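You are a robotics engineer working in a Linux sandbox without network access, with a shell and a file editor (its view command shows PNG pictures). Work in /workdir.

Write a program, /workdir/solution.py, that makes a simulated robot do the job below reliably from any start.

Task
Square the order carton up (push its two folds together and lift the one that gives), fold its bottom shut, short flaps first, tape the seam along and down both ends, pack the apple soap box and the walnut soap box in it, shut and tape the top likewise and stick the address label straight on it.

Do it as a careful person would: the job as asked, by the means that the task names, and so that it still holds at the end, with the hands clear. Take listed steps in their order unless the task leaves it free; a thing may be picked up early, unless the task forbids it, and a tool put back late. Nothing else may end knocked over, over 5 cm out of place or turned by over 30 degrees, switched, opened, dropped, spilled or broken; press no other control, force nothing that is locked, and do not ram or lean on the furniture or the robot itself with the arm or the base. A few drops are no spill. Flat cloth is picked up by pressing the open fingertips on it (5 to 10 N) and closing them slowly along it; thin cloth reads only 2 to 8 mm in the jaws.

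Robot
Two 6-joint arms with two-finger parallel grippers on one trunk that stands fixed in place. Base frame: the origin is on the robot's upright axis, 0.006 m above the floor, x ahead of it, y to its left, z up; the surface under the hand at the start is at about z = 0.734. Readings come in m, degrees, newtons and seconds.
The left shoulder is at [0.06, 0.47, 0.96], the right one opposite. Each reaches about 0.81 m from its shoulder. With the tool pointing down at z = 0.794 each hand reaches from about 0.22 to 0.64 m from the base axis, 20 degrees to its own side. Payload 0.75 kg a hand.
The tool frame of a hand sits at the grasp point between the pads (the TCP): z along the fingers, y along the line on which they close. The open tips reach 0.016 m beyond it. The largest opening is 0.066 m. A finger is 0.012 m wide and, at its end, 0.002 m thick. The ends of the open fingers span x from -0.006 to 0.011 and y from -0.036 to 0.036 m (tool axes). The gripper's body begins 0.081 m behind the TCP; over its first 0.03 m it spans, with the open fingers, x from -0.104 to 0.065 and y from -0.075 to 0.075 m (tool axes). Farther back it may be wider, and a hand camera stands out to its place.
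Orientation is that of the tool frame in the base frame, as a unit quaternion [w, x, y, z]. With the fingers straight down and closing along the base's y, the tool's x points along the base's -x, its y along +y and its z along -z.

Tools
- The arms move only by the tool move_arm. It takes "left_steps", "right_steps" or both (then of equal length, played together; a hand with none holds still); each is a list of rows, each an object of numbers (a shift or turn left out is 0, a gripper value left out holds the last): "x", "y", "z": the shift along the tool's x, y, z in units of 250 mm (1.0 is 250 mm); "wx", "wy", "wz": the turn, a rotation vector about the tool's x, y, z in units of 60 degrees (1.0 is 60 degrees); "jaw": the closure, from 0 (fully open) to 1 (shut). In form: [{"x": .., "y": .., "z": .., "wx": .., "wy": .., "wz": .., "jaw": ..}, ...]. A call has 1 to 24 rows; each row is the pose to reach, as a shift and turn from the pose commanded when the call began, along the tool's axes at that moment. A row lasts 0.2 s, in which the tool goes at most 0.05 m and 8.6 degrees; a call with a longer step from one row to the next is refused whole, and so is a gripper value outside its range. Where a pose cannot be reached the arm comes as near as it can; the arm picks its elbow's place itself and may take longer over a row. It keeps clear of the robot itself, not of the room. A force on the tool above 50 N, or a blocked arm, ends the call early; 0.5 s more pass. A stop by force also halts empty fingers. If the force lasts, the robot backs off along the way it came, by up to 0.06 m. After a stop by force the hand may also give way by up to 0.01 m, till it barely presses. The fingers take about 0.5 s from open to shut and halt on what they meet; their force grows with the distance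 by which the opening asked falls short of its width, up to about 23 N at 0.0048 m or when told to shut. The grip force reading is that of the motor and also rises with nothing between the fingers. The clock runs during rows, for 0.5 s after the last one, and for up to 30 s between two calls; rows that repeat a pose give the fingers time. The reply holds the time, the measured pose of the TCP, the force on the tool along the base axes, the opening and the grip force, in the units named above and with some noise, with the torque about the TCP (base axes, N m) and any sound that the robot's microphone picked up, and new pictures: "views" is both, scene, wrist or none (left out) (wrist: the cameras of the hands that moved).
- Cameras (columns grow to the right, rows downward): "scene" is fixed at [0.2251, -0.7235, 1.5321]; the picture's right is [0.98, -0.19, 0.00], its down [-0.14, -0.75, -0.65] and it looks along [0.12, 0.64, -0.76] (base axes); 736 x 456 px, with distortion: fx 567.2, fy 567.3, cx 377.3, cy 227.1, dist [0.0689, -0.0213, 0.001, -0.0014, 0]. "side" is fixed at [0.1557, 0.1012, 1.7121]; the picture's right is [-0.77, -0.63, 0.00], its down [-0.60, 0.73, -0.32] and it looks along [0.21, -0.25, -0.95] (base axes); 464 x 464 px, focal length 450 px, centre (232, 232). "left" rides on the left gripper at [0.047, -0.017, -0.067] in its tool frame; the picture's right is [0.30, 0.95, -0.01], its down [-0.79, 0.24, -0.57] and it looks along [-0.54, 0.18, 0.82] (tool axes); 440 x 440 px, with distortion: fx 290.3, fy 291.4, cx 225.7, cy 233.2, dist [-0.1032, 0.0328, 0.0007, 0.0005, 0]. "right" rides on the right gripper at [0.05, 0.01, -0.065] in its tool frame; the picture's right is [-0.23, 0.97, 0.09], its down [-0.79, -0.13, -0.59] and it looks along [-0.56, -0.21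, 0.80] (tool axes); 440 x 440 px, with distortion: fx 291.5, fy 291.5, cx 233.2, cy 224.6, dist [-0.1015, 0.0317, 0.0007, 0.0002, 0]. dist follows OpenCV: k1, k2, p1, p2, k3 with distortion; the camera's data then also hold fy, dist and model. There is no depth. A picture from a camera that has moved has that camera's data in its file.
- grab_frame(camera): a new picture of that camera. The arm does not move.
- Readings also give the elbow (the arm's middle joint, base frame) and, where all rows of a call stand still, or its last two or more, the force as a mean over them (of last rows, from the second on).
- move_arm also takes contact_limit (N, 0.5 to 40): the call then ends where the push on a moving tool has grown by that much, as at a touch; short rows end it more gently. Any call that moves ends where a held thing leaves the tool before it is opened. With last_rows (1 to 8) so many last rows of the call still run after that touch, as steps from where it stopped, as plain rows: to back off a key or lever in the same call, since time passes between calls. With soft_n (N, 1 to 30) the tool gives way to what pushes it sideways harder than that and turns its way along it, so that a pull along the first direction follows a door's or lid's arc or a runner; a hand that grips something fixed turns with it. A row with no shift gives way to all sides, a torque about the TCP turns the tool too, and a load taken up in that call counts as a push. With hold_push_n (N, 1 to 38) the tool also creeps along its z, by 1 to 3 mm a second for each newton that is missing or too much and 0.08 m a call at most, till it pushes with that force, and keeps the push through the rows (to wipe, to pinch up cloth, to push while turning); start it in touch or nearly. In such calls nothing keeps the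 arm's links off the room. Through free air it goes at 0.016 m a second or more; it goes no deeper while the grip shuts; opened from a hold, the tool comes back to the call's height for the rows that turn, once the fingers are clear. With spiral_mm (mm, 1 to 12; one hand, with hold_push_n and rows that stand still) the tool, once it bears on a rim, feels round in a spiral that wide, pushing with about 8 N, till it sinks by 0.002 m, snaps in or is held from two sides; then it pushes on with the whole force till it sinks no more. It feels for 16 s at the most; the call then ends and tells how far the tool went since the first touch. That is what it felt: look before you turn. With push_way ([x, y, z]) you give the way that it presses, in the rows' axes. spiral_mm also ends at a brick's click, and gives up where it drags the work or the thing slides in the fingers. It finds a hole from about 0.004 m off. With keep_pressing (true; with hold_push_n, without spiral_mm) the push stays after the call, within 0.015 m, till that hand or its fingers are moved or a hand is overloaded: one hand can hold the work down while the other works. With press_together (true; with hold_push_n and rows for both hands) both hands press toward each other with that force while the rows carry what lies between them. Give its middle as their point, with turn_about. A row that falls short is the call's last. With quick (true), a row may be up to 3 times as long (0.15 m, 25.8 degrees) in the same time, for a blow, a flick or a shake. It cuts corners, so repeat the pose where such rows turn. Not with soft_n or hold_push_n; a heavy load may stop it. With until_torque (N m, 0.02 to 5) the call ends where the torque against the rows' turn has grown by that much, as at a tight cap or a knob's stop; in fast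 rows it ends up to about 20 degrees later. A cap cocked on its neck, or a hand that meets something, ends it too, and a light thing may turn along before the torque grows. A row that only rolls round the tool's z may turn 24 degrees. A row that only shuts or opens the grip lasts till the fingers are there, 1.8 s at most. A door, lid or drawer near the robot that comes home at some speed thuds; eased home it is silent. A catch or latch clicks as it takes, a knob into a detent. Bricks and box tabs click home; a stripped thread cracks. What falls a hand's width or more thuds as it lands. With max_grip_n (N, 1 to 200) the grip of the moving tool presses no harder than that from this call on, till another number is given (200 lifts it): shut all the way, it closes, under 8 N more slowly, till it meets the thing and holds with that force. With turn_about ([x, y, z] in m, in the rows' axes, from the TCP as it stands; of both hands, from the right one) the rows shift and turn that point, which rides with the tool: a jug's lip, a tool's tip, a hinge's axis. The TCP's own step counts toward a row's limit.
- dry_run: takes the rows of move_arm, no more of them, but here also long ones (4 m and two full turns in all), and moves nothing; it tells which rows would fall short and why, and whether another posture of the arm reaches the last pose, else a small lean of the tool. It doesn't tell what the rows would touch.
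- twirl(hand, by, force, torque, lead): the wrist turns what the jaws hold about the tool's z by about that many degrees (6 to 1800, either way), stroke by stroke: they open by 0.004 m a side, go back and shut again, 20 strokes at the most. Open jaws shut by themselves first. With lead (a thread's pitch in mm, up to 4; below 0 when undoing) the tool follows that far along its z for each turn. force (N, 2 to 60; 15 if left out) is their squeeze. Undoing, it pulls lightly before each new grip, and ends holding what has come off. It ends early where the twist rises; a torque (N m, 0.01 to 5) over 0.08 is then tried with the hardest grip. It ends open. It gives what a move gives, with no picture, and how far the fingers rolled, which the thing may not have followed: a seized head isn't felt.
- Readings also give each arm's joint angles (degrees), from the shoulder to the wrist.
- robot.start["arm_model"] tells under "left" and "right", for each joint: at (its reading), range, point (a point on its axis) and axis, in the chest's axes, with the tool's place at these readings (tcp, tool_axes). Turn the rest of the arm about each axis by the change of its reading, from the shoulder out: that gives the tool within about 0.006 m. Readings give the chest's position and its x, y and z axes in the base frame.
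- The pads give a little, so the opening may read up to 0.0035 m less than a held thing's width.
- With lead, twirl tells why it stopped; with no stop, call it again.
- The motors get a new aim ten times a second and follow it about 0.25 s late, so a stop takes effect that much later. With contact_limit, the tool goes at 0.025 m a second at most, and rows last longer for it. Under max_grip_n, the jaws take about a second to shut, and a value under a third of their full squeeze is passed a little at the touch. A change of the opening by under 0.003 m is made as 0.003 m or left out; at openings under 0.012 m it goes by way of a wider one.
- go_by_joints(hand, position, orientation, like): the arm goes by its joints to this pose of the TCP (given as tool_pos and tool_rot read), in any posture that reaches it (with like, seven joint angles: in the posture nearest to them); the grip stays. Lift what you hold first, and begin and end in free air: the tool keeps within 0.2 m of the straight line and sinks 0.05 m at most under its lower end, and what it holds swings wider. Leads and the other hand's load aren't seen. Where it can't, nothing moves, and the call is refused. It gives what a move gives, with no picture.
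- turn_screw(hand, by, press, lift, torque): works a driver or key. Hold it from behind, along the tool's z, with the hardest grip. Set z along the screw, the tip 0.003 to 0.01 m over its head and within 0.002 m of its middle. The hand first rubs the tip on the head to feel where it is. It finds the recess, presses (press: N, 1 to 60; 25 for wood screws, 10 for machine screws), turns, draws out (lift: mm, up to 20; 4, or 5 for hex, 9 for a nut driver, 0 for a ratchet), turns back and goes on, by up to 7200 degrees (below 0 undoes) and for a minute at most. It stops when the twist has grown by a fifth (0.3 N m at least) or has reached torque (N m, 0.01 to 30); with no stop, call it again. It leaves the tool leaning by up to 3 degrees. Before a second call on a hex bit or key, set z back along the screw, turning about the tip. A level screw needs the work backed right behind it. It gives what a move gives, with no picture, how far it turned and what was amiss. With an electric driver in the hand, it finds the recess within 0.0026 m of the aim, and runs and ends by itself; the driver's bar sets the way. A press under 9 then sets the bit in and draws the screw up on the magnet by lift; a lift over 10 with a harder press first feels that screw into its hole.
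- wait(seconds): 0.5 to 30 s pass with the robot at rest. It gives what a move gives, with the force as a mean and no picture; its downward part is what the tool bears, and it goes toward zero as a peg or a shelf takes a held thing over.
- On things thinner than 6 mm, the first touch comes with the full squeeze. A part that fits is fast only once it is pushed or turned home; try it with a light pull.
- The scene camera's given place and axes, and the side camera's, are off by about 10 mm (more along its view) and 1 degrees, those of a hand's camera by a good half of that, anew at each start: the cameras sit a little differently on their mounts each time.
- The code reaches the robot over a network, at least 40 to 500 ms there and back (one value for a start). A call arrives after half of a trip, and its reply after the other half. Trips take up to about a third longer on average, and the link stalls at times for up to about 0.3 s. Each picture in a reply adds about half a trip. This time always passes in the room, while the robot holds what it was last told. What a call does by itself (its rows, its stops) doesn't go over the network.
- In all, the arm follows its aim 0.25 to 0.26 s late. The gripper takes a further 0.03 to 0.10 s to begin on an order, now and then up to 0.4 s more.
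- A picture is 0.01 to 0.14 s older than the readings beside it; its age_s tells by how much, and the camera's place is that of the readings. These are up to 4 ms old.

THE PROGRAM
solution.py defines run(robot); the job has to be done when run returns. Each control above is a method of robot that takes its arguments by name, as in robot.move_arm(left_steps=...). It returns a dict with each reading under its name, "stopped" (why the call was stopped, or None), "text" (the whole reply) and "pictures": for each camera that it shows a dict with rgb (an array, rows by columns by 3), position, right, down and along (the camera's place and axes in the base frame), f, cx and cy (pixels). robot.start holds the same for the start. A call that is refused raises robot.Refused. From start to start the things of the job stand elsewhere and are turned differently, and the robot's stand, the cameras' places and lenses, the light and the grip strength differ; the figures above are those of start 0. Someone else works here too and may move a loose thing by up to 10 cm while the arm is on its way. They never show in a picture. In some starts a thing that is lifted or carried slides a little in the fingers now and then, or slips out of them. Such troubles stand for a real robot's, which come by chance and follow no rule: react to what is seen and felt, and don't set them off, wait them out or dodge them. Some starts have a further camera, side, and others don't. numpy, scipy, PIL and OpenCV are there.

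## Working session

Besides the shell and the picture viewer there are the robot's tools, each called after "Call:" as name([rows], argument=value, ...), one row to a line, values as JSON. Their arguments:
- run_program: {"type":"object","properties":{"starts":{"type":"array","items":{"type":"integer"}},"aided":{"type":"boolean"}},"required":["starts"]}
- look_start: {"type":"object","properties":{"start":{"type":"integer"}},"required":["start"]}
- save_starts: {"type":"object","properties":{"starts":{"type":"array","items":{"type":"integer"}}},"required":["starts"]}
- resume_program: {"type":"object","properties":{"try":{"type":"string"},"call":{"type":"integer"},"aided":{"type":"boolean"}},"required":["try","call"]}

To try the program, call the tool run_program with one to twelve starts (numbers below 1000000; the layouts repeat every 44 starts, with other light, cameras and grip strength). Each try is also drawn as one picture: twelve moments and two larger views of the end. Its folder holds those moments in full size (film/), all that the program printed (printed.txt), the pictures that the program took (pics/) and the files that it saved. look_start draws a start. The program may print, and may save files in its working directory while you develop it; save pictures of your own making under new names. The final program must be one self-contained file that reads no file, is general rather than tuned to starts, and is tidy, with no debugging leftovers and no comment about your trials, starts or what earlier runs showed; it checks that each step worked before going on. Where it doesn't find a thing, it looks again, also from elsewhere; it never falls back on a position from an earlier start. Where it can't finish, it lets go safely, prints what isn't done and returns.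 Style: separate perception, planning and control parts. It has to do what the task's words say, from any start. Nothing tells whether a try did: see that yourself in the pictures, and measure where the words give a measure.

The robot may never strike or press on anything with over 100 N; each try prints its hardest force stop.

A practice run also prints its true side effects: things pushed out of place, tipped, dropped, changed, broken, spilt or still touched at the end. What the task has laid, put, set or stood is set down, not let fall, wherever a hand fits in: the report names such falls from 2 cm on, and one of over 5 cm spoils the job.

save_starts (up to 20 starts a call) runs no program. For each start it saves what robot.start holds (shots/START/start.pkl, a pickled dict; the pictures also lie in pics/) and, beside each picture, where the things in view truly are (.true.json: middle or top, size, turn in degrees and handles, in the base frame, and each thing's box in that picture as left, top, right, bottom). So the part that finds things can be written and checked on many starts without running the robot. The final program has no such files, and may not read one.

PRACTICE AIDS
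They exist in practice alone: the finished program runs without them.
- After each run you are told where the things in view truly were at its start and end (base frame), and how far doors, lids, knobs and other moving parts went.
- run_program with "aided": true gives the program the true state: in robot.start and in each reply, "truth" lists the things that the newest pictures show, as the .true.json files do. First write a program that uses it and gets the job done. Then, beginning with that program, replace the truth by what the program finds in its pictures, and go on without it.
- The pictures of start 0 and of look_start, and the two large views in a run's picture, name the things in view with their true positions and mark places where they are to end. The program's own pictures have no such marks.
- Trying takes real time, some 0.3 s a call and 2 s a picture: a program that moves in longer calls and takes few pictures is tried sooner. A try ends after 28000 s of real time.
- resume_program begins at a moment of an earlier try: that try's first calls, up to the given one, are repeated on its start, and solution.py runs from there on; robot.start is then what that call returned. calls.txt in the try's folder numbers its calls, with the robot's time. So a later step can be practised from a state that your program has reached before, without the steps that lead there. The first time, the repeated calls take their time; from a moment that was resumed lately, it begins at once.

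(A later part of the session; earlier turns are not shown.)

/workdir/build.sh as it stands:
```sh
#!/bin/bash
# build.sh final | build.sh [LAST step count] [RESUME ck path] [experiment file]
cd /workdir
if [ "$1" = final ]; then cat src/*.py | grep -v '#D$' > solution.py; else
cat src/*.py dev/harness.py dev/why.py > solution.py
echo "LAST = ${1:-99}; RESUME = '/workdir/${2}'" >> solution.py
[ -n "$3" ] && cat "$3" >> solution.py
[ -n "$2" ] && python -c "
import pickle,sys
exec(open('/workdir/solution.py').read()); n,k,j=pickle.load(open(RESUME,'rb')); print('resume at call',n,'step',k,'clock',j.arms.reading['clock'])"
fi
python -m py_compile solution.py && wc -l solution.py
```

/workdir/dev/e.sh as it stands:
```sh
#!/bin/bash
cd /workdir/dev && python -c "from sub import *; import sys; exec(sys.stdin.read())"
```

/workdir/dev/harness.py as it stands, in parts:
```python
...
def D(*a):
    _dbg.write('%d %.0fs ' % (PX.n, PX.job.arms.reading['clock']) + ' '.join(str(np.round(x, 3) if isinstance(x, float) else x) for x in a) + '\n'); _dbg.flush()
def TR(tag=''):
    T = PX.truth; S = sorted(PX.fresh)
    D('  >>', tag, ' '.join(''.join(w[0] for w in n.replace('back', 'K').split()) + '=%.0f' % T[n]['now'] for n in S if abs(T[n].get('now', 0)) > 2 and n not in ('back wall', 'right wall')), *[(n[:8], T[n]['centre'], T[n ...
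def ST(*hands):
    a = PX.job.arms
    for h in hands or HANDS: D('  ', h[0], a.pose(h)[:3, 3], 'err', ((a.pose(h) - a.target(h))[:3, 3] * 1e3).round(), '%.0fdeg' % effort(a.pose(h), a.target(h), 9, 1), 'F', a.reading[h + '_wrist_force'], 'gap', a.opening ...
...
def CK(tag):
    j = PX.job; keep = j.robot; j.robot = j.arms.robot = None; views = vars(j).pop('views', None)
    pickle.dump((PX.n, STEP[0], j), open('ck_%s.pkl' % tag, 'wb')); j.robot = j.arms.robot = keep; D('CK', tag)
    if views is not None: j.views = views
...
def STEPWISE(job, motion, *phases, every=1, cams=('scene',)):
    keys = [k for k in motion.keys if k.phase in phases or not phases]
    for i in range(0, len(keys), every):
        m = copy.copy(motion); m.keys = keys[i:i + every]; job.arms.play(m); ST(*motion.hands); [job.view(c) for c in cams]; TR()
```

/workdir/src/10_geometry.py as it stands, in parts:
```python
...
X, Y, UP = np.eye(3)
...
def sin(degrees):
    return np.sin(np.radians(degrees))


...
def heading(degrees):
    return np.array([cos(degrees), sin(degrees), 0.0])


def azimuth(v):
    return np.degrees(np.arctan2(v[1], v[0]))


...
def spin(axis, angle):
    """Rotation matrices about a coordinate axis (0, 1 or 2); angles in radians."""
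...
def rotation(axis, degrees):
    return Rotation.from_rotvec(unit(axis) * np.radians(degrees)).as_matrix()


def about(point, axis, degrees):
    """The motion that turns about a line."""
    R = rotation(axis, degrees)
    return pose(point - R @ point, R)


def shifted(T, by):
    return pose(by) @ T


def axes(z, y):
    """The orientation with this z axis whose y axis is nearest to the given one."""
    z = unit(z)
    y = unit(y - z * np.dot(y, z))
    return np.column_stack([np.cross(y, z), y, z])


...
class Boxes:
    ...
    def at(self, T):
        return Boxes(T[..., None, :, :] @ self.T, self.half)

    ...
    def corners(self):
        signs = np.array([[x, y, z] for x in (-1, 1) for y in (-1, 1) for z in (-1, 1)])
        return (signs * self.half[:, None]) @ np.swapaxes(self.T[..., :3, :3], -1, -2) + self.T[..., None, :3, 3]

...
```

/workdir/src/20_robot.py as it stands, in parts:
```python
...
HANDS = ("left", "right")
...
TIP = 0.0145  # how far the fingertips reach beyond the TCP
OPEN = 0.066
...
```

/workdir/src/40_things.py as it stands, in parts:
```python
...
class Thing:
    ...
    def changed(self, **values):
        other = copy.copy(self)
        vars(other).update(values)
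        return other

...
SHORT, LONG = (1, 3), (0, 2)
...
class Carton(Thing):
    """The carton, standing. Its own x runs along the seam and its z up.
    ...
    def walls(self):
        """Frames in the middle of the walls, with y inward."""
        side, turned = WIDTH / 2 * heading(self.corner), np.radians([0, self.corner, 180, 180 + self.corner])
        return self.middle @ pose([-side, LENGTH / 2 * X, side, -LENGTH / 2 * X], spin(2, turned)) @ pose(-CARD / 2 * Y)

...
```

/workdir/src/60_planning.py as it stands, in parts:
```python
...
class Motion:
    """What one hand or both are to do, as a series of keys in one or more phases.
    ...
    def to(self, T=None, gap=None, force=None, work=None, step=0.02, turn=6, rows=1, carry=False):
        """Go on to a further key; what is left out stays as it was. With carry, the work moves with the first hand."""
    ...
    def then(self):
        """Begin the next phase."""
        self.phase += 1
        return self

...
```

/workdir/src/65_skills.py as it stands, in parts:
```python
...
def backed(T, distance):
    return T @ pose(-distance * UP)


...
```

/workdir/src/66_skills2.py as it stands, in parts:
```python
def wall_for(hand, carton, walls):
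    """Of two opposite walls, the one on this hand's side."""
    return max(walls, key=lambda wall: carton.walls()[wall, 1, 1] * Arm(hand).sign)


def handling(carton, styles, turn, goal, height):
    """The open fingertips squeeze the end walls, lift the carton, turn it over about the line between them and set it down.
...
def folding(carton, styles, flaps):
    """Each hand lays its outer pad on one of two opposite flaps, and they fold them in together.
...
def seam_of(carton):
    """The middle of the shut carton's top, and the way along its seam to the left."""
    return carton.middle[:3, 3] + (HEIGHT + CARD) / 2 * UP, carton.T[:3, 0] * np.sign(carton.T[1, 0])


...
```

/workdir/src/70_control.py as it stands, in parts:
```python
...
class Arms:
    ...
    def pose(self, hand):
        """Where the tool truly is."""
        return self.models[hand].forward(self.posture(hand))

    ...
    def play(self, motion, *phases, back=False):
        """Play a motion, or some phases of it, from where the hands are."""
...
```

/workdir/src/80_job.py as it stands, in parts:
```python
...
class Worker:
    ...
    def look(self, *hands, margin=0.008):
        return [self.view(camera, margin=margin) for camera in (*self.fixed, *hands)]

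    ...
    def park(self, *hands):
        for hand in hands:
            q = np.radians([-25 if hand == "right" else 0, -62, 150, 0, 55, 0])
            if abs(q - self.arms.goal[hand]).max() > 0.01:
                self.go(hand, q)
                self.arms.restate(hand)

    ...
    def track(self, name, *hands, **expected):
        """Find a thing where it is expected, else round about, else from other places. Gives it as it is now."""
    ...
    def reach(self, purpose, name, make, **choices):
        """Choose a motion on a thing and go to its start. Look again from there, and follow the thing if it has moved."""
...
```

```bash
cd /workdir; cat src/40_things.py src/65_skills.py; cat src/20_robot.py
```

```text
# ======================================================================================
# Perception: models of the things
# ======================================================================================

class Thing:
    """A thing on the table: x, y and yaw tell where, table how high the table is."""

    local_outline, local_solids, tint, cost = None, None, None, 0.0

    def __init__(self, x, y, yaw, table):
        self.x, self.y, self.yaw, self.table = x, y, yaw, table

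    def changed(self, **values):
        other = copy.copy(self)
        vars(other).update(values)
        return other

    @property
    def place(self):
        return np.array([self.x, self.y, self.table])

    @property
    def T(self):
        return pose(self.place, spin(2, np.radians(self.yaw)))

    def moved(self, by, turn=0.0):
        return self.changed(x=self.x + by[0], y=self.y + by[1], yaw=self.yaw + turn)

    def outline(self):
        return self.local_outline.at(self.T)

    def solids(self):
        return self.local_solids.at(self.T)

    def patches(self):
        """Points at which the thing shows its tint."""
        solids = self.solids()
        return np.concatenate([Boxes(solids.T, solids.half * part).corners() for part in (0.85, 0.65)]).reshape(-1, 3)


LENGTH, WIDTH, HEIGHT, FLAP, CARD = 0.22, 0.15, 0.101, 0.075, 0.004
SHORT, LONG = (1, 3), (0, 2)
TAPE_END = 0.055  # how far the tape runs down each end
HINGES = np.array([HEIGHT / 2, HEIGHT / 2 - CARD] * 2)
WALLS = np.array([LENGTH, WIDTH] * 2)
PANELS = np.array([(w / 2, CARD / 2, h) for w, h in zip(WALLS, HINGES)] + [(w / 2 - 0.003, CARD / 2, FLAP / 2) for w in WALLS] * 2)


class Carton(Thing):
    """The carton, standing. Its own x runs along the seam and its z up.

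    Walls 0 to 3 face -y, +x, +y and -x. corner is the angle between walls (90 when square), flap0 to flap3 tell how
    far the upper flaps are folded in, and below how far the lower ones are (0, or 90 when shut).
    """

    tint = (-0.36, -0.08), (-0.62, -0.16), (3.9, 9)
    edges = [Outline.box(half, 0.0105) for half in PANELS]
    local_outline = Outline.joined(edges)
    panel_of = np.repeat(np.arange(12), [len(e.points) for e in edges])
    corner, below, flap0, flap1, flap2, flap3 = 90.0, 0.0, 0.0, 0.0, 0.0, 0.0

    @property
    def flaps(self):
        return np.array([self.flap0, self.flap1, self.flap2, self.flap3])

    @property
    def middle(self):
        """The frame in the middle of the four walls."""
        return self.T @ pose((HEIGHT / 2 + (CARD / 2 if self.below else FLAP)) * UP)

    def walls(self):
        """Frames in the middle of the walls, with y inward."""
        side, turned = WIDTH / 2 * heading(self.corner), np.radians([0, self.corner, 180, 180 + self.corner])
        return self.middle @ pose([-side, LENGTH / 2 * X, side, -LENGTH / 2 * X], spin(2, turned)) @ pose(-CARD / 2 * Y)

    def hinges(self):
        """Frames in the middle of the upper flaps' creases, with x along them and y inward."""
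        return self.walls() @ pose(np.outer(HINGES, UP))

    def solids(self):
        walls = self.walls()
        upper = walls @ pose(np.outer(HINGES, UP), spin(0, -np.radians(self.flaps))) @ pose(FLAP / 2 * UP)
        lower = walls @ pose(np.outer(-HINGES, UP), spin(0, np.radians(self.below))) @ pose(-FLAP / 2 * UP)
        return Boxes(np.concatenate([walls, upper, lower]), PANELS)

    def outline(self):
        """The panels' edges; where one panel runs on flat into the next, the edge faces nowhere."""
        T, local = self.solids().T[self.panel_of], self.local_outline
        R = np.swapaxes(T[:, :3, :3], 1, 2)
        rim, wall, level = local.faces.sum(1), self.panel_of % 4, self.panel_of // 4
        bend = np.full(len(rim), 90.0)
        bend = np.where(rim[:, 2] == np.choose(level, [1, -1, 9]), abs(self.flaps[wall]), bend)
        bend = np.where(rim[:, 2] == np.choose(level, [-1, 9, 1]), self.below, bend)
        bend = np.where((level == 0) & (rim[:, 0] == (-1) ** wall), self.corner, bend)
        return Outline((local.points[:, None] @ R)[:, 0] + T[:, :3, 3], (local.along[:, None] @ R)[:, 0],
                       local.faces @ R * (bend > 20)[:, None, None])


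class LyingCarton(Carton):
    """The carton lying on wall 0, flat or opened up. x and y tell where that wall's middle is, and yaw points to the
    fold that lifts. Its "upper" flaps are the bottom's."""

    corner = 2.0

    @property
    def middle(self):
        return self.T @ pose(CARD * UP, spin(0, np.pi / 2)) @ pose(WIDTH / 2 * heading(self.corner))


class Unexplored(Thing):
    """The space that things may fill, as long as they have not been found."""

    local_solids = Boxes.spanning((0.2, 1, -1, 1, 0, 0.09), (0.6, 1, -0.7, 0.4, 0, 0.29))


class Soap(Thing):
    """A soap box; size is its extent along its own x and y and upward."""

    tints = {"apple": ((-0.07, 0.35), (-1.0, -0.3), (3.9, 9)), "walnut": ((-0.42, -0.14), (0.17, 0.6), (3.5, 9))}
    size = (0.08, 0.054, 0.03)

    def solids(self):
        return Boxes((self.T @ pose(self.size[2] / 2 * UP))[None], np.array([self.size]) / 2)

    def outline(self):
        box = self.solids()
        return Outline.box(box.half[0], 0.005).at(box.T[0])


class Feeder(Thing):
    """The label feeder; the label sticks out along its -y."""

    tint = (-0.16, 0.12), (-0.12, 0.16), (0, 9)
    top, label_front = 0.0755, -0.083
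    local_solids = Boxes.spanning((-0.0595, 0.0595, -0.049, 0.058, 0, 0.073), (-0.038, 0.038, -0.083, -0.049, 0.0735, 0.075))
    local_outline = Outline.joined([Outline.box(local_solids.half[0], 0.007).at(local_solids.T[0]), Outline.polygon(
        [(-0.038, -0.083, 0.0755), (0.038, -0.083, 0.0755), (0.038, 0.031, 0.0755), (-0.038, 0.031, 0.0755)], 0.006)])

    def patches(self):
        """On its grey top and the white label."""
        return apply(self.T, [(x, y, self.top) for x in spread(0.05, 0.025) for y in spread(0.04, 0.02)])


class Leaflet(Thing):
    """The instruction sheet, which leans back along its y."""

    tint = (-0.12, 0.1), (-0.15, 0.12), (4.9, 9)
    sheet = pose((0, -0.0965, 0), spin(0, np.radians(62.5)))
    local_solids = Boxes.spanning((-0.21, 0.21, 0, 0.297, -0.004, 0)).at(sheet)
    local_outline = Outline.polygon([(-0.21, 0, 0), (0.21, 0, 0), (0.21, 0.297, 0), (-0.21, 0.297, 0)], 0.012).at(sheet)


class Gun(Thing):
    """The tape gun, lying on its side plate. Its x runs from the handle's end to the roller."""

    tint = (-3, -0.7), (-0.9, 0.3), (0, 9)
    roll, roller = np.array([(0.038, 0.0075, 0.031), (0.141, -0.05, 0.031)])
    handle = Boxes.spanning((-0.152, -0.012, -0.0265, -0.0085, 0.013, 0.046))
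    local_solids = (Boxes(pose((0.038, 0.0075, 0.027), spin(2, np.radians([0, 60, 120]))), np.array([(0.047, 0.027, 0.027)] * 3))
                    + handle + Boxes.spanning((0.11, 0.152, -0.06, -0.022, 0, 0.053)))
    local_outline = Outline.joined([Outline.circle((0.038, 0.0075, 0.055), 0.0545, 44), Outline.circle((0.038, 0.0075, 0.055), 0.0375, 30),
                                    Outline.circle((0.141, -0.05, 0.056), 0.0125, 10), Outline.box(handle.half[0], 0.007).at(handle.T[0])])

    def patches(self):
        """On the red handle and the red hub."""
        return Outline.joined([Outline.line((-0.145, -0.0175, 0.035), (-0.05, -0.0175, 0.035), 8),
                               Outline.circle((0.038, 0.0075, 0.055), 0.022, 8)]).at(self.T).points


# ======================================================================================
# Planning: the motions of the job
# ======================================================================================

def tool_at(point, R, aside=0.0):
    """The tool's pose when the point lies at its fingertips, so far aside along its y."""
    return pose(point - R @ [0, aside, TIP], R)


def leaning(toward, degrees):
    """The direction of fingers that point down while the hand leans this way."""
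    return -UP * cos(degrees) - toward * sin(degrees)


def toward_shoulder(hand, point):
    return level(Arm(hand).shoulder - point)


def backed(T, distance):
    return T @ pose(-distance * UP)


def soap_grasp(soap, hand, side, lean, tilt):
    """Across the soap's width; the hand leans toward its shoulder, along the soap and a little across it."""
    along, across = (axis * np.sign(axis @ toward_shoulder(hand, soap.place)) for axis in soap.T[:3, :2].T)
    return pose(soap.place + 0.021 * UP, axes(leaning(along, lean) - across * sin(tilt), side * across))


def moving_soap(soap, hand, side, lean, tilt, goal, height):
    """Phases: down to the soap; over to the goal; up again."""
    grasp = soap_grasp(soap, hand, side, lean, tilt)
    there = goal.T @ inverse(soap.T) @ grasp
    motion = Motion(hand, shifted(grasp, 0.06 * UP), OPEN, soap.solids(), cost=goal.cost + 0.005 * lean + 0.04 * tilt + 5 * height)
    motion.to(grasp, step=0.012).then().by(height * UP, gap=0, step=0.012, carry=True)
    motion.to(shifted(there, height * UP), carry=True).to(there, step=0.008, carry=True)
    return motion.then().by(0.06 * UP, gap=OPEN)


def nudging(gun, lean, roll, way):
    """The open fingertips push the tape gun along the table by its roll."""
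    ahead = unit(way)
    touch = tool_at(apply(gun.T, Gun.roll) - 0.05 * ahead, axes(leaning(-ahead, lean), roll * np.cross(ahead, UP)))
    motion = Motion("right", shifted(touch, 0.06 * UP - 0.03 * ahead), OPEN, gun.solids(), cost=20 * np.linalg.norm(way) - 0.01 * lean)
    motion.by(-0.06 * UP).to(touch, step=0.008).to(force=4 * ahead, rows=2).by(way, step=0.008, carry=True)
    return motion.by(-0.02 * ahead, force=0).by(0.06 * UP)


def sliding(carton, along, lean, roll, goal):
    """A pad of each hand takes a fold of the flat carton, and they slide it to the goal."""
    outward = np.outer([-1, 1], carton.T[:3, 0])
    folds = apply(carton.T, [(-LENGTH / 2, along, 0.003), (LENGTH / 2 + WIDTH, along, 0.005)])
    touch = [tool_at(fold, axes(leaning(out, degrees), side * out), side * OPEN / 2)
             for fold, out, degrees, side in zip(folds, outward, (lean, 15), (roll, -1))]
    motion = Motion(HANDS, shifted(touch, 0.008 * outward + 0.05 * UP), OPEN, carton.solids(), cost=4 * abs(along) + 0.01 * lean)
    motion.by(-0.05 * UP, step=0.01).to(touch, force=-5 * outward, rows=5)
    motion.to(goal.T @ inverse(carton.T) @ touch, step=0.008, turn=2, carry=True)
    return motion.by(0.008 * outward, force=0, rows=3).by(0.05 * UP)


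SLIDING_CHOICES = dict(along=(0, 0.04, -0.04, 0.1, -0.1), lean=(12, 28, 44), roll=(1, -1))
SQUARING_PUSH = np.array([(10, 16, 2), (20, 8, 2), (30, 5, 1), (60, 3, -0.5), (90, 3, -1.5)]).T  # at a corner angle: in and up (N)


def squaring(carton, along, lean, swing, roll, until, raised=0.0):
    """The left fingertips stop the one fold while the outer pad of the right hand pushes the other toward it and lifts it.

    A first, short stroke pushes on the cut edge of the upper wall, where the flat carton gives. The second takes the
    fold from lower down and brings it upright; then the right hand's inner fingertip takes over on top, the left
    hand gives way, and the walls are pressed over, so that they spring back to about square.
    Phases: down beside the folds; push and lift a little; on to the end; off.
    """
    u, v = carton.T[:3, :2].T
    out, short, foot = rotation(UP, swing) @ -u, until <= 60, carton.place + along * v

    def fold(corner):
        return foot + (LENGTH / 2 + WIDTH * cos(corner)) * u + (CARD + WIDTH * sin(corner)) * UP

    def stop(corner, away=0 * UP):
        return tool_at(foot - (LENGTH / 2 + 0.003) * u + 0.001 * UP + away, axes(leaning(out, max(lean, corner - 52)), roll * out))

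    def pushing(corner, clear=0.0, above=0.0, hard=1.0):
        offset = (0.0011 + raised) * UP if short else (CARD * sin(corner) - 0.012 * min(cos(corner), 0.36)) * u - (0.012 + CARD * cos(corner)) * UP
        pad = tool_at(fold(corner) + offset + clear * u + above * UP, axes(leaning(u, 20), -u), -OPEN / 2)
        push, lift = (np.interp(corner, SQUARING_PUSH[0], row) for row in SQUARING_PUSH[1:])
        forces = np.array([push * u - UP * np.interp(corner, (30, 60), (4, 1)), lift * UP - push * u]) * hard * (not clear)
        return dict(T=[stop(corner, above * UP - clear / 2 * u), pad], force=forces, work=carton.changed(corner=corner).solids())

    def pressing(corner, left, tilt=2, force=7):
        tip = tool_at(fold(corner) + 0.005 * UP - 0.059 * u, axes(leaning(u, tilt), -u), OPEN / 2)
        forces = [0 * UP, -force * (UP + u * np.interp(corner, (90, 135), (0.4, -0.4)))]
        return dict(T=[left, tip], force=forces, work=carton.changed(corner=corner).solids())

    motion = Motion(HANDS, gap=(0, OPEN), **pushing(carton.corner, 0.012, 0.05), cost=10 * abs(along) + 0.02 * abs(lean - 30) + 0.015 * swing)
    motion.to(**pushing(carton.corner, 0.012), step=0.01).to(force=[-3 * UP, 0 * UP], rows=2).then()
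    motion.to(**pushing(carton.corner), rows=10 if short else 5).to(rows=2)
    for corner in (5, 10, 20, 30, 40):
        motion.to(**pushing(max(corner, carton.corner)), step=0.005)
    motion.then()
    for corner in np.linspace(max(50, carton.corner), until, 2 if short else 5):
        motion.to(**pushing(corner), step=0.008)
    if short:
        return motion.then().to(**pushing(40, hard=0), step=0.008).to(**pushing(22, hard=0), step=0.008).to(**pushing(22, 0.012, 0.06))
    away = stop(0, 0.15 * UP - 0.05 * u)
    motion.to(**pressing(until, stop(until), 14), rows=4).to(**pressing(until, stop(until)), rows=3)
    motion.to(**pressing(until, stop(until, 0.004 * UP - 0.018 * u)), rows=3).to(**pressing(until, away), step=0.03)
    for corner in (100, 110, 120, 130, 137):
        motion.to(**pressing(corner, away), step=0.009)
    motion.then()
    for corner, force in ((120, 5), (105, 4), (92, 3), (80, 1)):
        motion.to(**pressing(corner, away, force=force), step=0.012)
    return motion.by([0 * UP, 0.06 * UP], force=0)


SQUARING_CHOICES = dict(along=(0, -0.03, 0.03), lean=(30, 24, 45), swing=(0, 25), roll=(1, -1), until=[88])


def squaring_plan(planner, carton):
    """Where to square the carton up, if the loose things are out of the way, and the motions that this takes."""
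    loose = ("carton", "gun", *Soap.tints)
    needs = Boxes.spanning((-0.2, -0.11, -0.08, 0.03, 0, 0.1), (0.26, 0.35, -0.04, 0.04, 0, 0.15), (-0.13, 0.26, -0.13, 0.13, 0, 0.15))
    goals = [carton.moved(by, np.clip(-85 - carton.yaw, -20, 20)) for by in product(spread(0.15, 0.025), repeat=2) if np.hypot(*by) > 0.02]
    T, furniture = np.array([goal.T for goal in goals]), planner.furniture(loose)
    costs = sum(weight * (0.02 - needs[k:k + 1].at(T).clearance(furniture, 0.02)) for k, weight in enumerate((15, 40, 60)))
    costs += 25 * np.maximum(np.linalg.norm((T @ [-LENGTH / 2, 0, 0, 1])[:, :2] - Arm("left").shoulder[:2], axis=1) - 0.6, 0)
    costs += [3 * apart(goal, carton) + 200 * max(0.07 - planner.on_table(goal.walls()[:, :3, 3]), 0) for goal in goals]
    plans = []
    for goal in [carton] + [goals[k] for k in np.argsort(costs)[:10]]:
        motions = [] if goal is carton else [planner.best(alternatives(sliding, carton, goal=[goal], **SLIDING_CHOICES), loose)]
        if all(motions):
            motions.append(planner.best(alternatives(squaring, goal.moved(0.012 * Y), **SQUARING_CHOICES), loose))
        if all(motions):
            plans.append((motions[-1].cost + 0.8 * len(motions), goal, motions))
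            if len(plans) == 3 or motions[-1].cost < 3.2:
                break
    if not plans:
        raise Trouble("no room to square the carton up")
    return min(plans, key=lambda plan: plan[0])[1:]


def room_from(thing, zones):
    return min(thing.solids().clearance(zone, 0.07).min() for zone in zones)


def free_places(planner, name, zones, spots, count=6):
    """The nearest of the spots where a soap box is clear of the zones and the other things."""
    soap, furniture, places = planner.things[name], planner.furniture([name]), []
    for (x, y), turn in product(spots, (0, 45, -45, 90, -90)):
        goal = soap.changed(x=x, y=y, yaw=soap.yaw + turn)
        room = room_from(goal, (furniture, *zones))
        if room > 0.03 and planner.on_table(goal.solids().corners()) > 0.012:
            places.append(goal.changed(cost=2 * np.linalg.norm(goal.place - soap.place) + abs(turn) / 300 + 15 * (0.07 - room)))
    return sorted(places, key=lambda place: place.cost)[:count]


# ======================================================================================
# The robot's model
# ======================================================================================

HANDS = ("left", "right")
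OTHER = {"left": "right", "right": "left"}
LIMITS = np.radians([[-175, 175], [-104, 70], [2, 178], [-175, 175], [-105, 126], [-175, 175]])
STIFFNESS = np.array([68.0, 220, 200, 30, 50, 6])  # N m / rad
FLEX = 0.15  # the joints give by so much more than their readings show
UPPER_ARM, FOREARM, HAND_LENGTH = np.array([0.06, 0, 0.3]), 0.3, 0.2
TIP = 0.0145  # how far the fingertips reach beyond the TCP
OPEN = 0.066

LINK_BOXES = (Boxes.spanning((-0.02, 0.02, -0.045, 0.045, 0.08, 0.31), (0, 0.085, -0.055, 0.055, 0.275, 0.325)),
              Boxes.spanning((-0.022, 0.022, -0.05, 0.05, -0.02, 0.07), (-0.022, 0.022, -0.022, 0.022, 0.07, 0.2)),
              Boxes.spanning((-0.038, 0.02, -0.032, 0.032, -0.1, 0.018)),
              Boxes.spanning((-0.038, 0.02, -0.026, 0.026, 0, 0.07)))
HAND_BOXES = Boxes.spanning((-0.037, 0.017, -0.018, 0.018, -0.145, -0.1),  # motor
                            (-0.017, 0.024, -0.075, 0.075, -0.107, -0.081),  # rail
                            (-0.114, -0.062, -0.022, 0.022, -0.145, -0.1),  # block on the back
                            (-0.07, -0.03, -0.015, 0.015, -0.143, -0.12),  # its bracket
                            (0.024, 0.065, -0.028, 0.028, -0.09, -0.055))  # camera
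FINGER_BOXES = Boxes.spanning((-0.03, 0.03, 0.01, 0.036, -0.081, -0.04), (-0.023, 0.023, 0.006, 0.025, -0.04, -0.022),
                              (-0.016, 0.016, 0.003, 0.016, -0.022, -0.004), (-0.009, 0.009, 0, 0.006, -0.004, TIP))
STAND = Boxes.spanning((-0.3, 0.195, -0.58, 0.58, 0.795, 0.835), (-0.3, -0.17, -0.05, 0.05, 0.83, 1.7),
                       (-0.05, 0.125, 0.405, 0.535, 0.83, 0.96), (-0.05, 0.125, -0.535, -0.405, 0.83, 0.96))


def finger_boxes(gap, tips=True):
    finger = FINGER_BOXES[:4 if tips else 2].at(pose(np.multiply.outer(gap, Y / 2)))
    return finger + finger.at(np.diag([-1.0, -1, 1, 1]))


def finger_wedges(gap):
    """The corners of a snug hull round each finger, in the tool's frame."""
    return np.array([[(x * wide + 0.0015, s * (gap / 2 + y), z) for wide, ys, z in
                      ((0.0055, (-0.002, 0.005), TIP + 0.003), (0.036, (0.005, 0.04), -0.055)) for x in (-1, 1) for y in ys]
                     for s in (-1, 1)])


class Arm:
    """Kinematics of one arm in terms of its joint readings, corrected by what calibration has found."""

    def __init__(self, hand):
        self.hand, self.sign = hand, 1 if hand == "right" else -1
        self.shoulder = np.array([0.06, -0.47 * self.sign, 0.96])
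        self.base, self.offsets = pose(self.shoulder), np.zeros(6)

    def links(self, q):
        """Frames of upper arm, forearm, rolled forearm, wrist and tool for joint readings q (..., 6)."""
        q = q + self.offsets
        waist = spin(2, self.sign * q[..., 0])
        upper, fore = waist @ spin(1, q[..., 1]), waist @ spin(1, q[..., 1] + q[..., 2])
        elbow = upper @ UPPER_ARM
        wrist = elbow + FOREARM * fore[..., 2]
        rolled = fore @ spin(2, self.sign * q[..., 3])
        bent = rolled @ spin(1, q[..., 4])
        tool = bent @ spin(2, self.sign * q[..., 5])
        places = np.stack([0 * elbow, elbow, wrist, wrist, wrist + HAND_LENGTH * tool[..., 2]], -2)
        return self.base @ pose(places, np.stack([upper, fore, rolled, bent, tool], -3))

    def forward(self, q):
        return self.links(q)[..., 4, :, :]

    def backward(self, T, flipped=False):
        """Joint readings for tool poses T (..., 4, 4), with the wrist bent one way or the other; NaN out of reach."""
        T = inverse(self.base) @ T
        s, g, R = self.sign, -1 if flipped else 1, T[..., :3, :3]
        d = T[..., :3, 3] - HAND_LENGTH * R[..., 2]
        waist, out, upper = np.arctan2(d[..., 1], d[..., 0]), np.hypot(d[..., 0], d[..., 1]), np.linalg.norm(UPPER_ARM)
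        c = (out ** 2 + d[..., 2] ** 2 - upper ** 2 - FOREARM ** 2) / (2 * upper * FOREARM)
        elbow = np.arccos(np.where(abs(c) <= 1, c, np.nan))
        slope = np.arctan2(out, d[..., 2]) - np.arctan2(FOREARM * np.sin(elbow), upper + FOREARM * c)
        shoulder = slope - np.arctan2(UPPER_ARM[0], UPPER_ARM[2])
        M = np.swapaxes(spin(2, waist) @ spin(1, slope + elbow), -1, -2) @ R
        wrist = (s * np.arctan2(g * M[..., 1, 2], g * M[..., 0, 2]), g * np.arccos(np.clip(M[..., 2, 2], -1, 1)),
                 s * np.arctan2(g * M[..., 2, 1], -g * M[..., 2, 0]))
        return np.stack([s * waist, shoulder, slope + elbow - shoulder, *wrist], -1) - self.offsets

    def give(self, q, force, at=(0, 0, TIP)):
        """How far the soft joints give under a force (base axes) on a point of the tool."""
        F = self.links(q)
        point = F[..., 4, :3, :] @ [*at, 1]
        directions = np.stack([np.broadcast_to(self.sign * UP, point.shape), F[..., 0, :3, 1], F[..., 0, :3, 1],
                               self.sign * F[..., 1, :3, 2], F[..., 2, :3, 1], self.sign * F[..., 4, :3, 2]], -2)
        levers = point[..., None, :] - F[..., :3, 3][..., [0, 0, 1, 2, 2, 2], :]
        return (np.cross(levers, np.asarray(force, float)[..., None, :]) * directions).sum(-1) / STIFFNESS

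    def lag(self, q, sense):
        """How far the joints come to rest from their command, when they last moved in this sense (-1 to 1)."""
        out = (self.links(q)[[1, 2, 4], :3, 3] - self.shoulder) @ heading(self.sign * np.degrees(q[0]))
        shoulder, elbow = out @ [8.4, 9.3, 3.5], out @ [-12.8, 9.3, 3.5]  # moments of the arm's weight
        friction = np.array([0.15, 0.25 + 0.07 * abs(shoulder), 0.2 + 0.08 * abs(elbow), 0.4, 0.3, 0.3])
        return np.radians([0, 0.16 * shoulder, 0.085 * elbow, 0, 0, 0] - sense * friction)

    def boxes(self, q, gap, tips=True, load=Boxes()):
        """The arm as boxes; load is what it carries, in the tool's frame."""
        F = self.links(q)
        boxes = (HAND_BOXES + finger_boxes(gap, tips) + load).at(F[..., 4, :, :])
        for i, link in enumerate(LINK_BOXES):
            boxes = boxes + link.at(F[..., i, :, :])
        return boxes
```

```bash
cd /workdir; sed -n 1,135p src/50_perception.py; cat dev/why.py; cat /tmp/pre.py; ls /tmp/x*.py
```

```text
# ======================================================================================
# Perception: finding things, and calibrating arms and cameras on them
# ======================================================================================

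CHANCE = 0.35  # the support that an outline gets from edges that have nothing to do with it


def spread(half, step):
    count = int(half / step + 0.5)
    return np.arange(-count, count + 1) * step


def agreement(thing, views, reach=2.0, part=slice(None)):
    """How well the views bear the thing's outline out (0 to 1), and how many of its points are in sight."""
    outline, solids, support, count = thing.outline()[part], thing.solids(), 0.0, 0
    for view in views:
        borne, clear = view.support(*view.normals(outline[view.sees(outline, solids)]), reach)
        support, count = support + borne.sum(), count + clear.sum()
    return support / max(count, 1), count


def evidence(thing, views, reach=2.0, part=slice(None)):
    share, count = agreement(thing, views, reach, part)
    return (share - 0.2) * count


def resemblance(thing, views):
    """How much of the thing shows its tint in the views, from 0 to 1."""
    alike, clear = np.sum([view.likeness(thing.patches(), thing.tint) for view in views], (0, 2))
    return alike / max(clear, 1)


def scan(variants, views, half, step, keep=4):
    """Slide each variant of a thing over the table, half (x, y) to either side; gives the best distinct finds."""
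    everywhere = np.stack(np.meshgrid(spread(half[0], step), spread(half[1], step), [0.0]), -1).reshape(-1, 1, 3)
    finds = []
    for thing in variants:
        outline, solids, patches = thing.outline(), thing.solids(), thing.patches()
        colour = 0
        for view in views:
            alike, clear = view.likeness(patches[::len(patches) // 40 + 1] + everywhere, thing.tint)
            colour = colour + (alike - CHANCE * clear).mean(1)
        likely = np.argsort(-colour)[:400]
        shifts, score = everywhere[likely], 0.6 * colour[likely]
        for view in views:
            shown = outline[view.sees(outline, solids)]
            shown = shown[::len(shown.points) // 130 + 1]
            points = (shown.points + shifts).astype(np.float32)
            at = view.project(points)
            normals = (view.project(points + 1e-3 * shown.along) - at)[..., ::-1] * [-1, 1]
            support, clear = view.support(at, normals, 1.5 + step * view.focal[0] / np.linalg.norm(view.eye - thing.place))
            score += (support - CHANCE * clear).sum(1) / max(len(shown.points), 1)
        for _ in range(keep):
            shift = shifts[score.argmax(), 0]
            finds.append((score.max(), thing.moved(shift)))
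            score[np.linalg.norm(shifts[:, 0] - shift, axis=1) < 1.5 * step] = -9
    best = []
    for _, thing in sorted(finds, key=lambda find: -find[0]):
        if len(best) < keep and all(apart(thing, other) > 1.3 * step for other in best):
            best.append(thing)
    return best


def apart(thing, other):
    """How far two states of a thing are from each other, at the most."""
    return np.linalg.norm(thing.solids().corners() - other.solids().corners(), axis=-1).max()


def refine(thing, views, reaches=(5, 3, 2, 1.3, 1), **doubts):
    """Fit the thing's place, and further values that are named with their doubt, to the views."""
    doubts = {"x": 0.01, "y": 0.01, "yaw": 5, **doubts}
    cameras = [view.T for view in views]

    def moved(x):
        return thing.changed(**{name: getattr(thing, name) + doubt * step for (name, doubt), step in zip(doubts.items(), x)})

    return moved(settle(lambda x: (moved(x).outline(), moved(x).solids(), cameras), np.zeros(len(doubts)), views, reaches))


def locate(variants, views, half, step, keep=4, **doubts):
    """The best fit, starting from what a scan finds and from the middle variant."""
    return max((refine(thing, views, **doubts) for thing in [variants[len(variants) // 2], *scan(variants, views, half, step, keep)]),
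               key=lambda thing: evidence(thing, views) * (0.2 + resemblance(thing, views)))


def turned(thing, half, step):
    return [thing.changed(yaw=thing.yaw + by) for by in spread(half, step)]


def follow(thing, views, wide):
    """Find a thing again close to where it is expected, or in a wide area round that."""
    half, step, turns = (0.14, 0.009, (42, 6)) if wide else (0.02, 0.005, (6, 3))
    if isinstance(thing, Soap) and wide:
        turns = 84, 12
    if not isinstance(thing, Carton) or thing.corner < 5:
        return locate(turned(thing, *turns), views, (half, half), step, 3)
    corners = np.clip(thing.corner + spread(36 if wide else 12, 6), 2, 135)
    variants = [variant.changed(corner=corner) for variant in turned(thing, *turns) for corner in corners]
    return locate(variants, views, (half, half), step, 3, corner=5, **{f"flap{k}": 4 for k in range(4)})


def convincing(thing, views):
    share, count = agreement(thing, views)
    return share > 0.47 and count > 35 and resemblance(thing, views) > 0.3


def table_edge(things, views):
    """The table's near edge, as a frame whose x points onto the table: the line at which the table's colour begins."""
    solids, table = sum((thing.solids() for thing in things), Boxes()).grown(0.006), things[0].table
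    xs, ys, best = np.arange(0.12, 0.45, 0.005), np.arange(-0.55, 0.38, 0.015), (-1, None)
    points = np.stack(np.meshgrid(xs, ys, [table]), -1).reshape(-1, 3)
    seen, alike = 0, 0
    for view in views:
        at = view.index(view.project(points))
        shown, hue = view.clear[at] & ~hidden(points, view.eye, solids), view.tone[at] @ [1, -1, 0]
        usual = hue[shown & (points[:, 0] > 0.36)]
        if len(usual) > 50:
            seen, alike = seen + shown, alike + shown * (hue > 0.6 * np.median(usual))
    wood = ((alike > 0.7 * seen) | hidden(points, points.mean(0) + 9 * UP, solids)).reshape(len(ys), len(xs))
    for turn in spread(12, 1):
        profile = np.mean([np.interp(xs - y * sin(turn), xs, row) for y, row in zip(ys, wood)], 0)
        rise = ndimage.gaussian_filter1d(profile, 2, order=1)
        if rise.max() > best[0]:
            best = rise.max(), pose((xs[rise.argmax()], 0, table), rotation(UP, turn))
    return best[1]


class Calibration:
    """What the readings get wrong: each arm's base and joint zeros, and how each camera sits."""

    ARM = np.r_[[0.006] * 3, [0.008] * 3, np.radians([1.2, 1, 1, 4, 2.5, 4])]
    HAND_CAMERA = np.r_[0.004, 0.004, 0.007, [0.008] * 3]
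    FIXED_CAMERA = np.r_[0.008, 0.008, 0.015, [0.015] * 3]
from collections import Counter
PARTS = 'motor rail d405 bracket cam'.split()
def why1(P, m, without=(), margin=0.005):
    if not np.isfinite(P.postures(m)):
        for k, h in enumerate(m.hands):
            qs = [P.arms.models[h].backward(m.series('T')[:, k], f) for f in (0, 1)]; q = max(qs, key=lambda q: (headroom(q) > 3).sum()); r = headroom(q); i = r.argmin()
            if r[i] <= 3: return h[0] + (' reach' if not np.isfinite(q[i]).all() or q[i, 2] < .48 else ' j%d' % np.minimum(q[i] - LIMITS[:, 0], LIMITS[:, 1] - q[i]).argmin()) + ' p%d' % m.keys[i].phase
        return 'jump'
    obs = {n: t.solids() for n, t in P.things.items() if n not in without}; obs.update(stand=STAND, room=ROOM_WALLS); g = m.series('gap'); W = []
    for k, h in enumerate(m.hands):
        ld = m.load.get(h, P.arms.load[h]); l0 = Boxes() if len(m.keys[0].work.half) else ld; whole, body = (P.arms.models[h].boxes(m.q[k], g[:, k], t, ld if t else l0) for t in (1, 0)); W.append(whole)
        for n, o, b, mg in [(n, o, whole, margin) for n, o in obs.items()] + [('table', Boxes.spanning((0, 1, -1.2, 1, 0.5, P.things["carton"].table)), body, margin), ('work', m.work(), body, 0)] + [(o, P.arms.boxes(o), body, margin) for o in HANDS if o not in (*m.hands, *without)]:
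            c = b.clearance(o)
            if c.min() < mg:
                j = np.argmin([b[i:i + 1].clearance(o).min() for i in range(len(b.half))]); nf = 8 if b is whole else 4
                return '%s %s-%s p%d' % (h[0], (PARTS + ['finger'] * nf + ['load'] * len((ld if b is whole else l0).half) + ['upper'] * 2 + ['fore'] * 3 + ['wrist'])[j], n, m.keys[c.argmin()].phase)
    if len(W) == 2 and W[0].clearance(W[1]).min() - .005 < margin: return 'arms p%d' % m.keys[W[0].clearance(W[1]).argmin()].phase
    for n, o in obs.items():
        c = m.work().clearance(o, .03)
        if c.min() < min(.008, c[0] - .002): return 'work-%s p%d' % (n, m.keys[c.argmin()].phase)
    return 'ok'
def why(P, motions, without=(), margin=0.005): return Counter(why1(P, m, without, margin) for m in motions).most_common(7)
_choose = Planner.choose
def choose(s, purpose, motions, without=(), margin=0.005):
    motions = list(motions)
    try: return _choose(s, purpose, motions, without, margin)
    except Trouble: D('WHY', purpose, str(why(s, motions[::len(motions) // 150 + 1], without, margin))); raise
Planner.choose = choose
_options = Planner.options
def whyalone(P, make, name, thing, styles, **c): return [why(P, alternatives(make, thing, styles=[{h: s} for s in styles], **{k: v[:2] for k, v in c.items()}), (name, *HANDS))[:4] for h in HANDS]
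def options(s, make, name, thing, **c):
    L = list(_options(s, make, name, thing, **c))
    if not L and 'styles' in c and sys._getframe(1).f_code.co_name == 'reach': D('WHY alone', str(whyalone(s, make, name, thing, **c)))
    return L
Planner.options = options
j=loadck('051/3'); P=j.planner
for n in list(j.things):
    if n!='carton': del j.things[n]
j.arms.boxes=lambda h:Boxes()
XY=((.36,-.02),(.36,-.08),(.42,-.08),(.36,-.14),(.42,-.14))
def table(f,azs=(105,120,135,150,165),w=16):
  for az in azs: print(' ',az,*[('%-'+str(w)+'s')%'/'.join(f(Carton(x,y,az,.738).changed(below=b)) for b in (0,90)) for x,y in XY])
def cost(ms):
    m=P.best(ms,['carton']); return '%.1f'%m.cost if m else '-'
SHUT=dict(flap0=90,flap1=90,flap2=90,flap3=90)
/tmp/x.py
/tmp/x2.py
/tmp/x3.py
```

```bash
cd /workdir
dev/e.sh <<'EOF'
cut(66,'def handling(','def folding(','''def handling(carton, styles, goal, turn=0, height=0.0):
    """The open fingertips squeeze the end walls and bring the carton to the goal: along the table, or else lifted to a
    height and turned over about the line between them.

    A hand's style is the slant of the line through its two fingertips, and its tilt about that line at the start and
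    at the end. Phases: squeeze; lift; turn; set down; off.
    """
    middle, place, axis, solids, grips = carton.middle[:3, 3], goal.middle[:3, 3], seam_of(carton)[1], carton.solids(), []
    raised = sum((0.1 + goal.table - z).clip(0, most) * UP @ rotation(axis, by) for z, most, by in ((middle[2], 0.018, 0), (place[2], 0.012, turn)))
    for hand, (slant, *tilts) in styles.items():
        wall = shifted(carton.walls()[wall_for(hand, carton, SHORT)], raised * bool(turn))
        grips.append((wall @ pose(-0.004 * Y, spin(1, np.radians(slant)) @ axes(Y, X)), tilts))
    swivel = azimuth(seam_of(goal)[1]) - azimuth(axis)

    def key(part, above=0.0, clear=0.0, high=0.0):
        turned_over = about(middle, UP, part * swivel) @ about(middle, axis, part * turn)
        lift = carton.table + max(above - solids.at(turned_over).corners()[..., 2].min(), high - middle[2])
        moved, T = shifted(turned_over, part * (place - middle) * [1, 1, 0] + lift * UP), []
        for grip, tilts in grips:
            tilt = np.interp(part, (0, 1), tilts)
            T.append(moved @ backed(backed(grip, clear + 0.007 * abs(sin(tilt))) @ pose(R=spin(1, np.radians(tilt))), TIP))
        return dict(T=T, force=[(moved @ grip)[:3, 2] * (0 if clear else 12 if turn else 9) for grip, _ in grips], work=solids.at(moved))

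    cost = goal.cost + height + sum((first ** 2 + last ** 2) / 3000 + 0.3 * abs(sin(slant)) for slant, first, last in styles.values())
    motion = Motion(styles, gap=0.056 if turn else OPEN, **key(0, clear=0.03), cost=cost)
    motion.to(**key(0, clear=0.003), step=0.01).to(**key(0), rows=6).to(rows=2).then()
    above = 0.025 * bool(turn)
    motion.to(**key(0, above), step=0.005).then()
    for part in np.linspace(0, 1, abs(turn) // 20 + 3):
        motion.to(**key(part, above, high=height), step=0.01, turn=4 if turn else 2.5)
    motion.then().to(**key(1, above), step=0.01).to(**key(1, 0.001), step=0.004).then()
    return motion.to(**key(1, clear=0.002), rows=6).to(**key(1, clear=0.025), step=0.012)


LIFTING_STYLES = list(product((0, 40, 140, 180, 220, 320), (-9, 9), (-9, 9)))  # tilted further, the fingertips slip
PUSHING_STYLES = [(slant, way * first, way * last) for slant, way in product((0, 30, 150, 180, 210, 330), (1, -1))
                  for first, last in product((12, 28, 44), repeat=2)]


''')
EOF
cat > /tmp/x.py <<'EOF'
def experiment(job):
    a = job.arms
    job.things['carton'] = c = job.things['carton'].changed(flap0=90, flap1=90, flap2=90, flap3=90)
    D(vars(c))
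    ahead = seam_of(c)[1]
    goals = [c.moved(d * heading(122), az - azimuth(ahead)).changed(cost=abs(az - 105) / 20 + 5 * abs(d - .03)) for d in (0.0, .03) for az in (100, 105, 110)]
    m = job.reach('swivel', 'carton', handling, styles=PUSHING_STYLES, goal=goals)
    g = m.choice['goal']; D('goal', vars(g))
    for p in range(5):
        a.play(m, p); ST(); job.look(); TR()
    c = job.track('carton', *HANDS, x=g.x, y=g.y, yaw=g.yaw)
    job.things['carton'] = c = c.changed(flap0=90, flap1=90, flap2=90, flap3=90)
    CK('swivelled')
    goals = [Carton(x, y, az, c.table).changed(below=90, cost=5 * abs(x - .39) + 5 * abs(y + .05) + abs(az - 110) / 30) for x in (.36, .39) for y in (-.03, -.06) for az in (100, 110)]
    m = job.reach('flip', 'carton', handling, styles=LIFTING_STYLES, goal=goals, turn=(180, -180), height=(.15, .21))
    g = m.choice['goal']; D('goal', vars(g))
    a.play(m, 0); ST(); job.look(); TR()
    a.play(m, 1); ST(); job.look(); TR()
    STEPWISE(job, m, 2, every=3)
    a.play(m, 3); ST(); job.look(); TR()
    a.play(m, 4); ST(); job.look(); TR()
    job.things['carton'] = g
    job.track('carton', *HANDS)
    job.park(*HANDS)
    job.track('carton')
    CK('flipped')
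EOF
./build.sh 0 runs/057_start3/ck_taped.pkl /tmp/x.py
```

```text
resume at call 411 step 3 clock 524.1
1971 solution.py
```

Call:
resume_program(try="057_start3", call=411, aided=true)

```text
start 3: the program ran to its end; ended at 611 s after 69 calls; force stops 0; side effects: none; picture: runs/060_start3/film.png
truly, at the start (base frame, m): order carton middle [0.403, -0.085, 0.739], turned -82.0 degrees; apple soap box middle [0.366, 0.352, 0.752], turned -157.0 degrees; order carton inside top [0.359, -0.091, 0.816], turned -82.0 degrees; walnut soap box middle [0.364, 0.217, 0.752], turned 119.0 degrees; address label middle [0.533, 0.14, 0.813], turned -75.0 degrees; order carton left bottom flap middle [0.314, -0.062, 0.746], turned to 0.0 degrees (shut 90.0, open 0.0); order carton left wall middle [0.398, -0.05, 0.746], turned to 2.0 degrees (shut 90.0, open 0.0); order carton front bottom flap middle [0.316, -0.098, 0.739], turned to 0.0 degrees (shut 90.0, open 0.0); order carton left top flap middle [0.482, -0.038, 0.746], turned to 0.0 degrees (shut 90.0, open 0.0); order carton front top flap middle [0.491, -0.072, 0.739], turned to 0.0 degrees (shut 90.0, open 0.0); order carton back bottom flap middle [0.337, -0.246, 0.748], turned to 0.0 degrees (shut 90.0, open 0.0); order carton back wall middle [0.425, -0.233, 0.748], turned to 178.0 degrees (shut 90.0, open 0.0); label feeder middle [0.558, 0.146, 0.775], turned -75.0 degrees; order carton right bottom flap middle [0.346, -0.28, 0.742], turned to -0.0 degrees (shut 90.0, open 0.0); order carton right wall middle [0.43, -0.268, 0.742], turned to 2.0 degrees (shut 90.0, open 0.0); order carton back top flap middle [0.513, -0.22, 0.748], turned to 0.0 degrees (shut 90.0, open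 0.0)
truly, at the end (base frame, m): order carton middle [0.459, -0.032, 0.79], turned -70.0 degrees; apple soap box middle [0.366, 0.352, 0.752], turned -157.0 degrees; order carton inside top [0.387, -0.058, 0.745], turned -70.0 degrees; walnut soap box middle [0.54, 0.317, 0.752], turned 119.0 degrees; address label middle [0.533, 0.14, 0.813], turned -75.0 degrees; red tape gun middle [0.522, -0.514, 0.766], turned 4.0 degrees; order carton right top flap middle [0.426, -0.166, 0.875], turned to -0.0 degrees (shut 90.0, open 0.0)
truly, parts that move: order carton left bottom flap turns from 90 (shut) to 0 (open) degrees: 0 at the start, 0 to 92 on the way, 91.8 at the end; order carton left wall turns from 90 (shut) to 0 (open) degrees: 2 at the start, 2 to 87.5 on the way, 87.4 at the end; order carton front bottom flap turns from 90 (shut) to 0 (open) degrees: 0 at the start, 0 to 90.3 on the way, 90.3 at the end; order carton left top flap turns from 90 (shut) to 0 (open) degrees: 0 at the start, 0 to 0.9 on the way, 0.9 at the end; order carton front top flap turns from 90 (shut) to 0 (open) degrees: 0 at the start, 0 to 1.6 on the way, 0.6 at the end; order carton back bottom flap turns from 90 (shut) to 0 (open) degrees: 0 at the start, 0 to 90.4 on the way, 90.3 at the end; order carton back wall turns from 90 (shut) to 0 (open) degrees: 178 at the start, 92.5 to 178 on the way, 92.6 at the end; order carton right bottom flap turns from 90 (shut) to 0 (open) degrees: -0 at the start, -0 to 92.9 on the way, 92.8 at the end
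clock 611 calls 480 cpu 15
```

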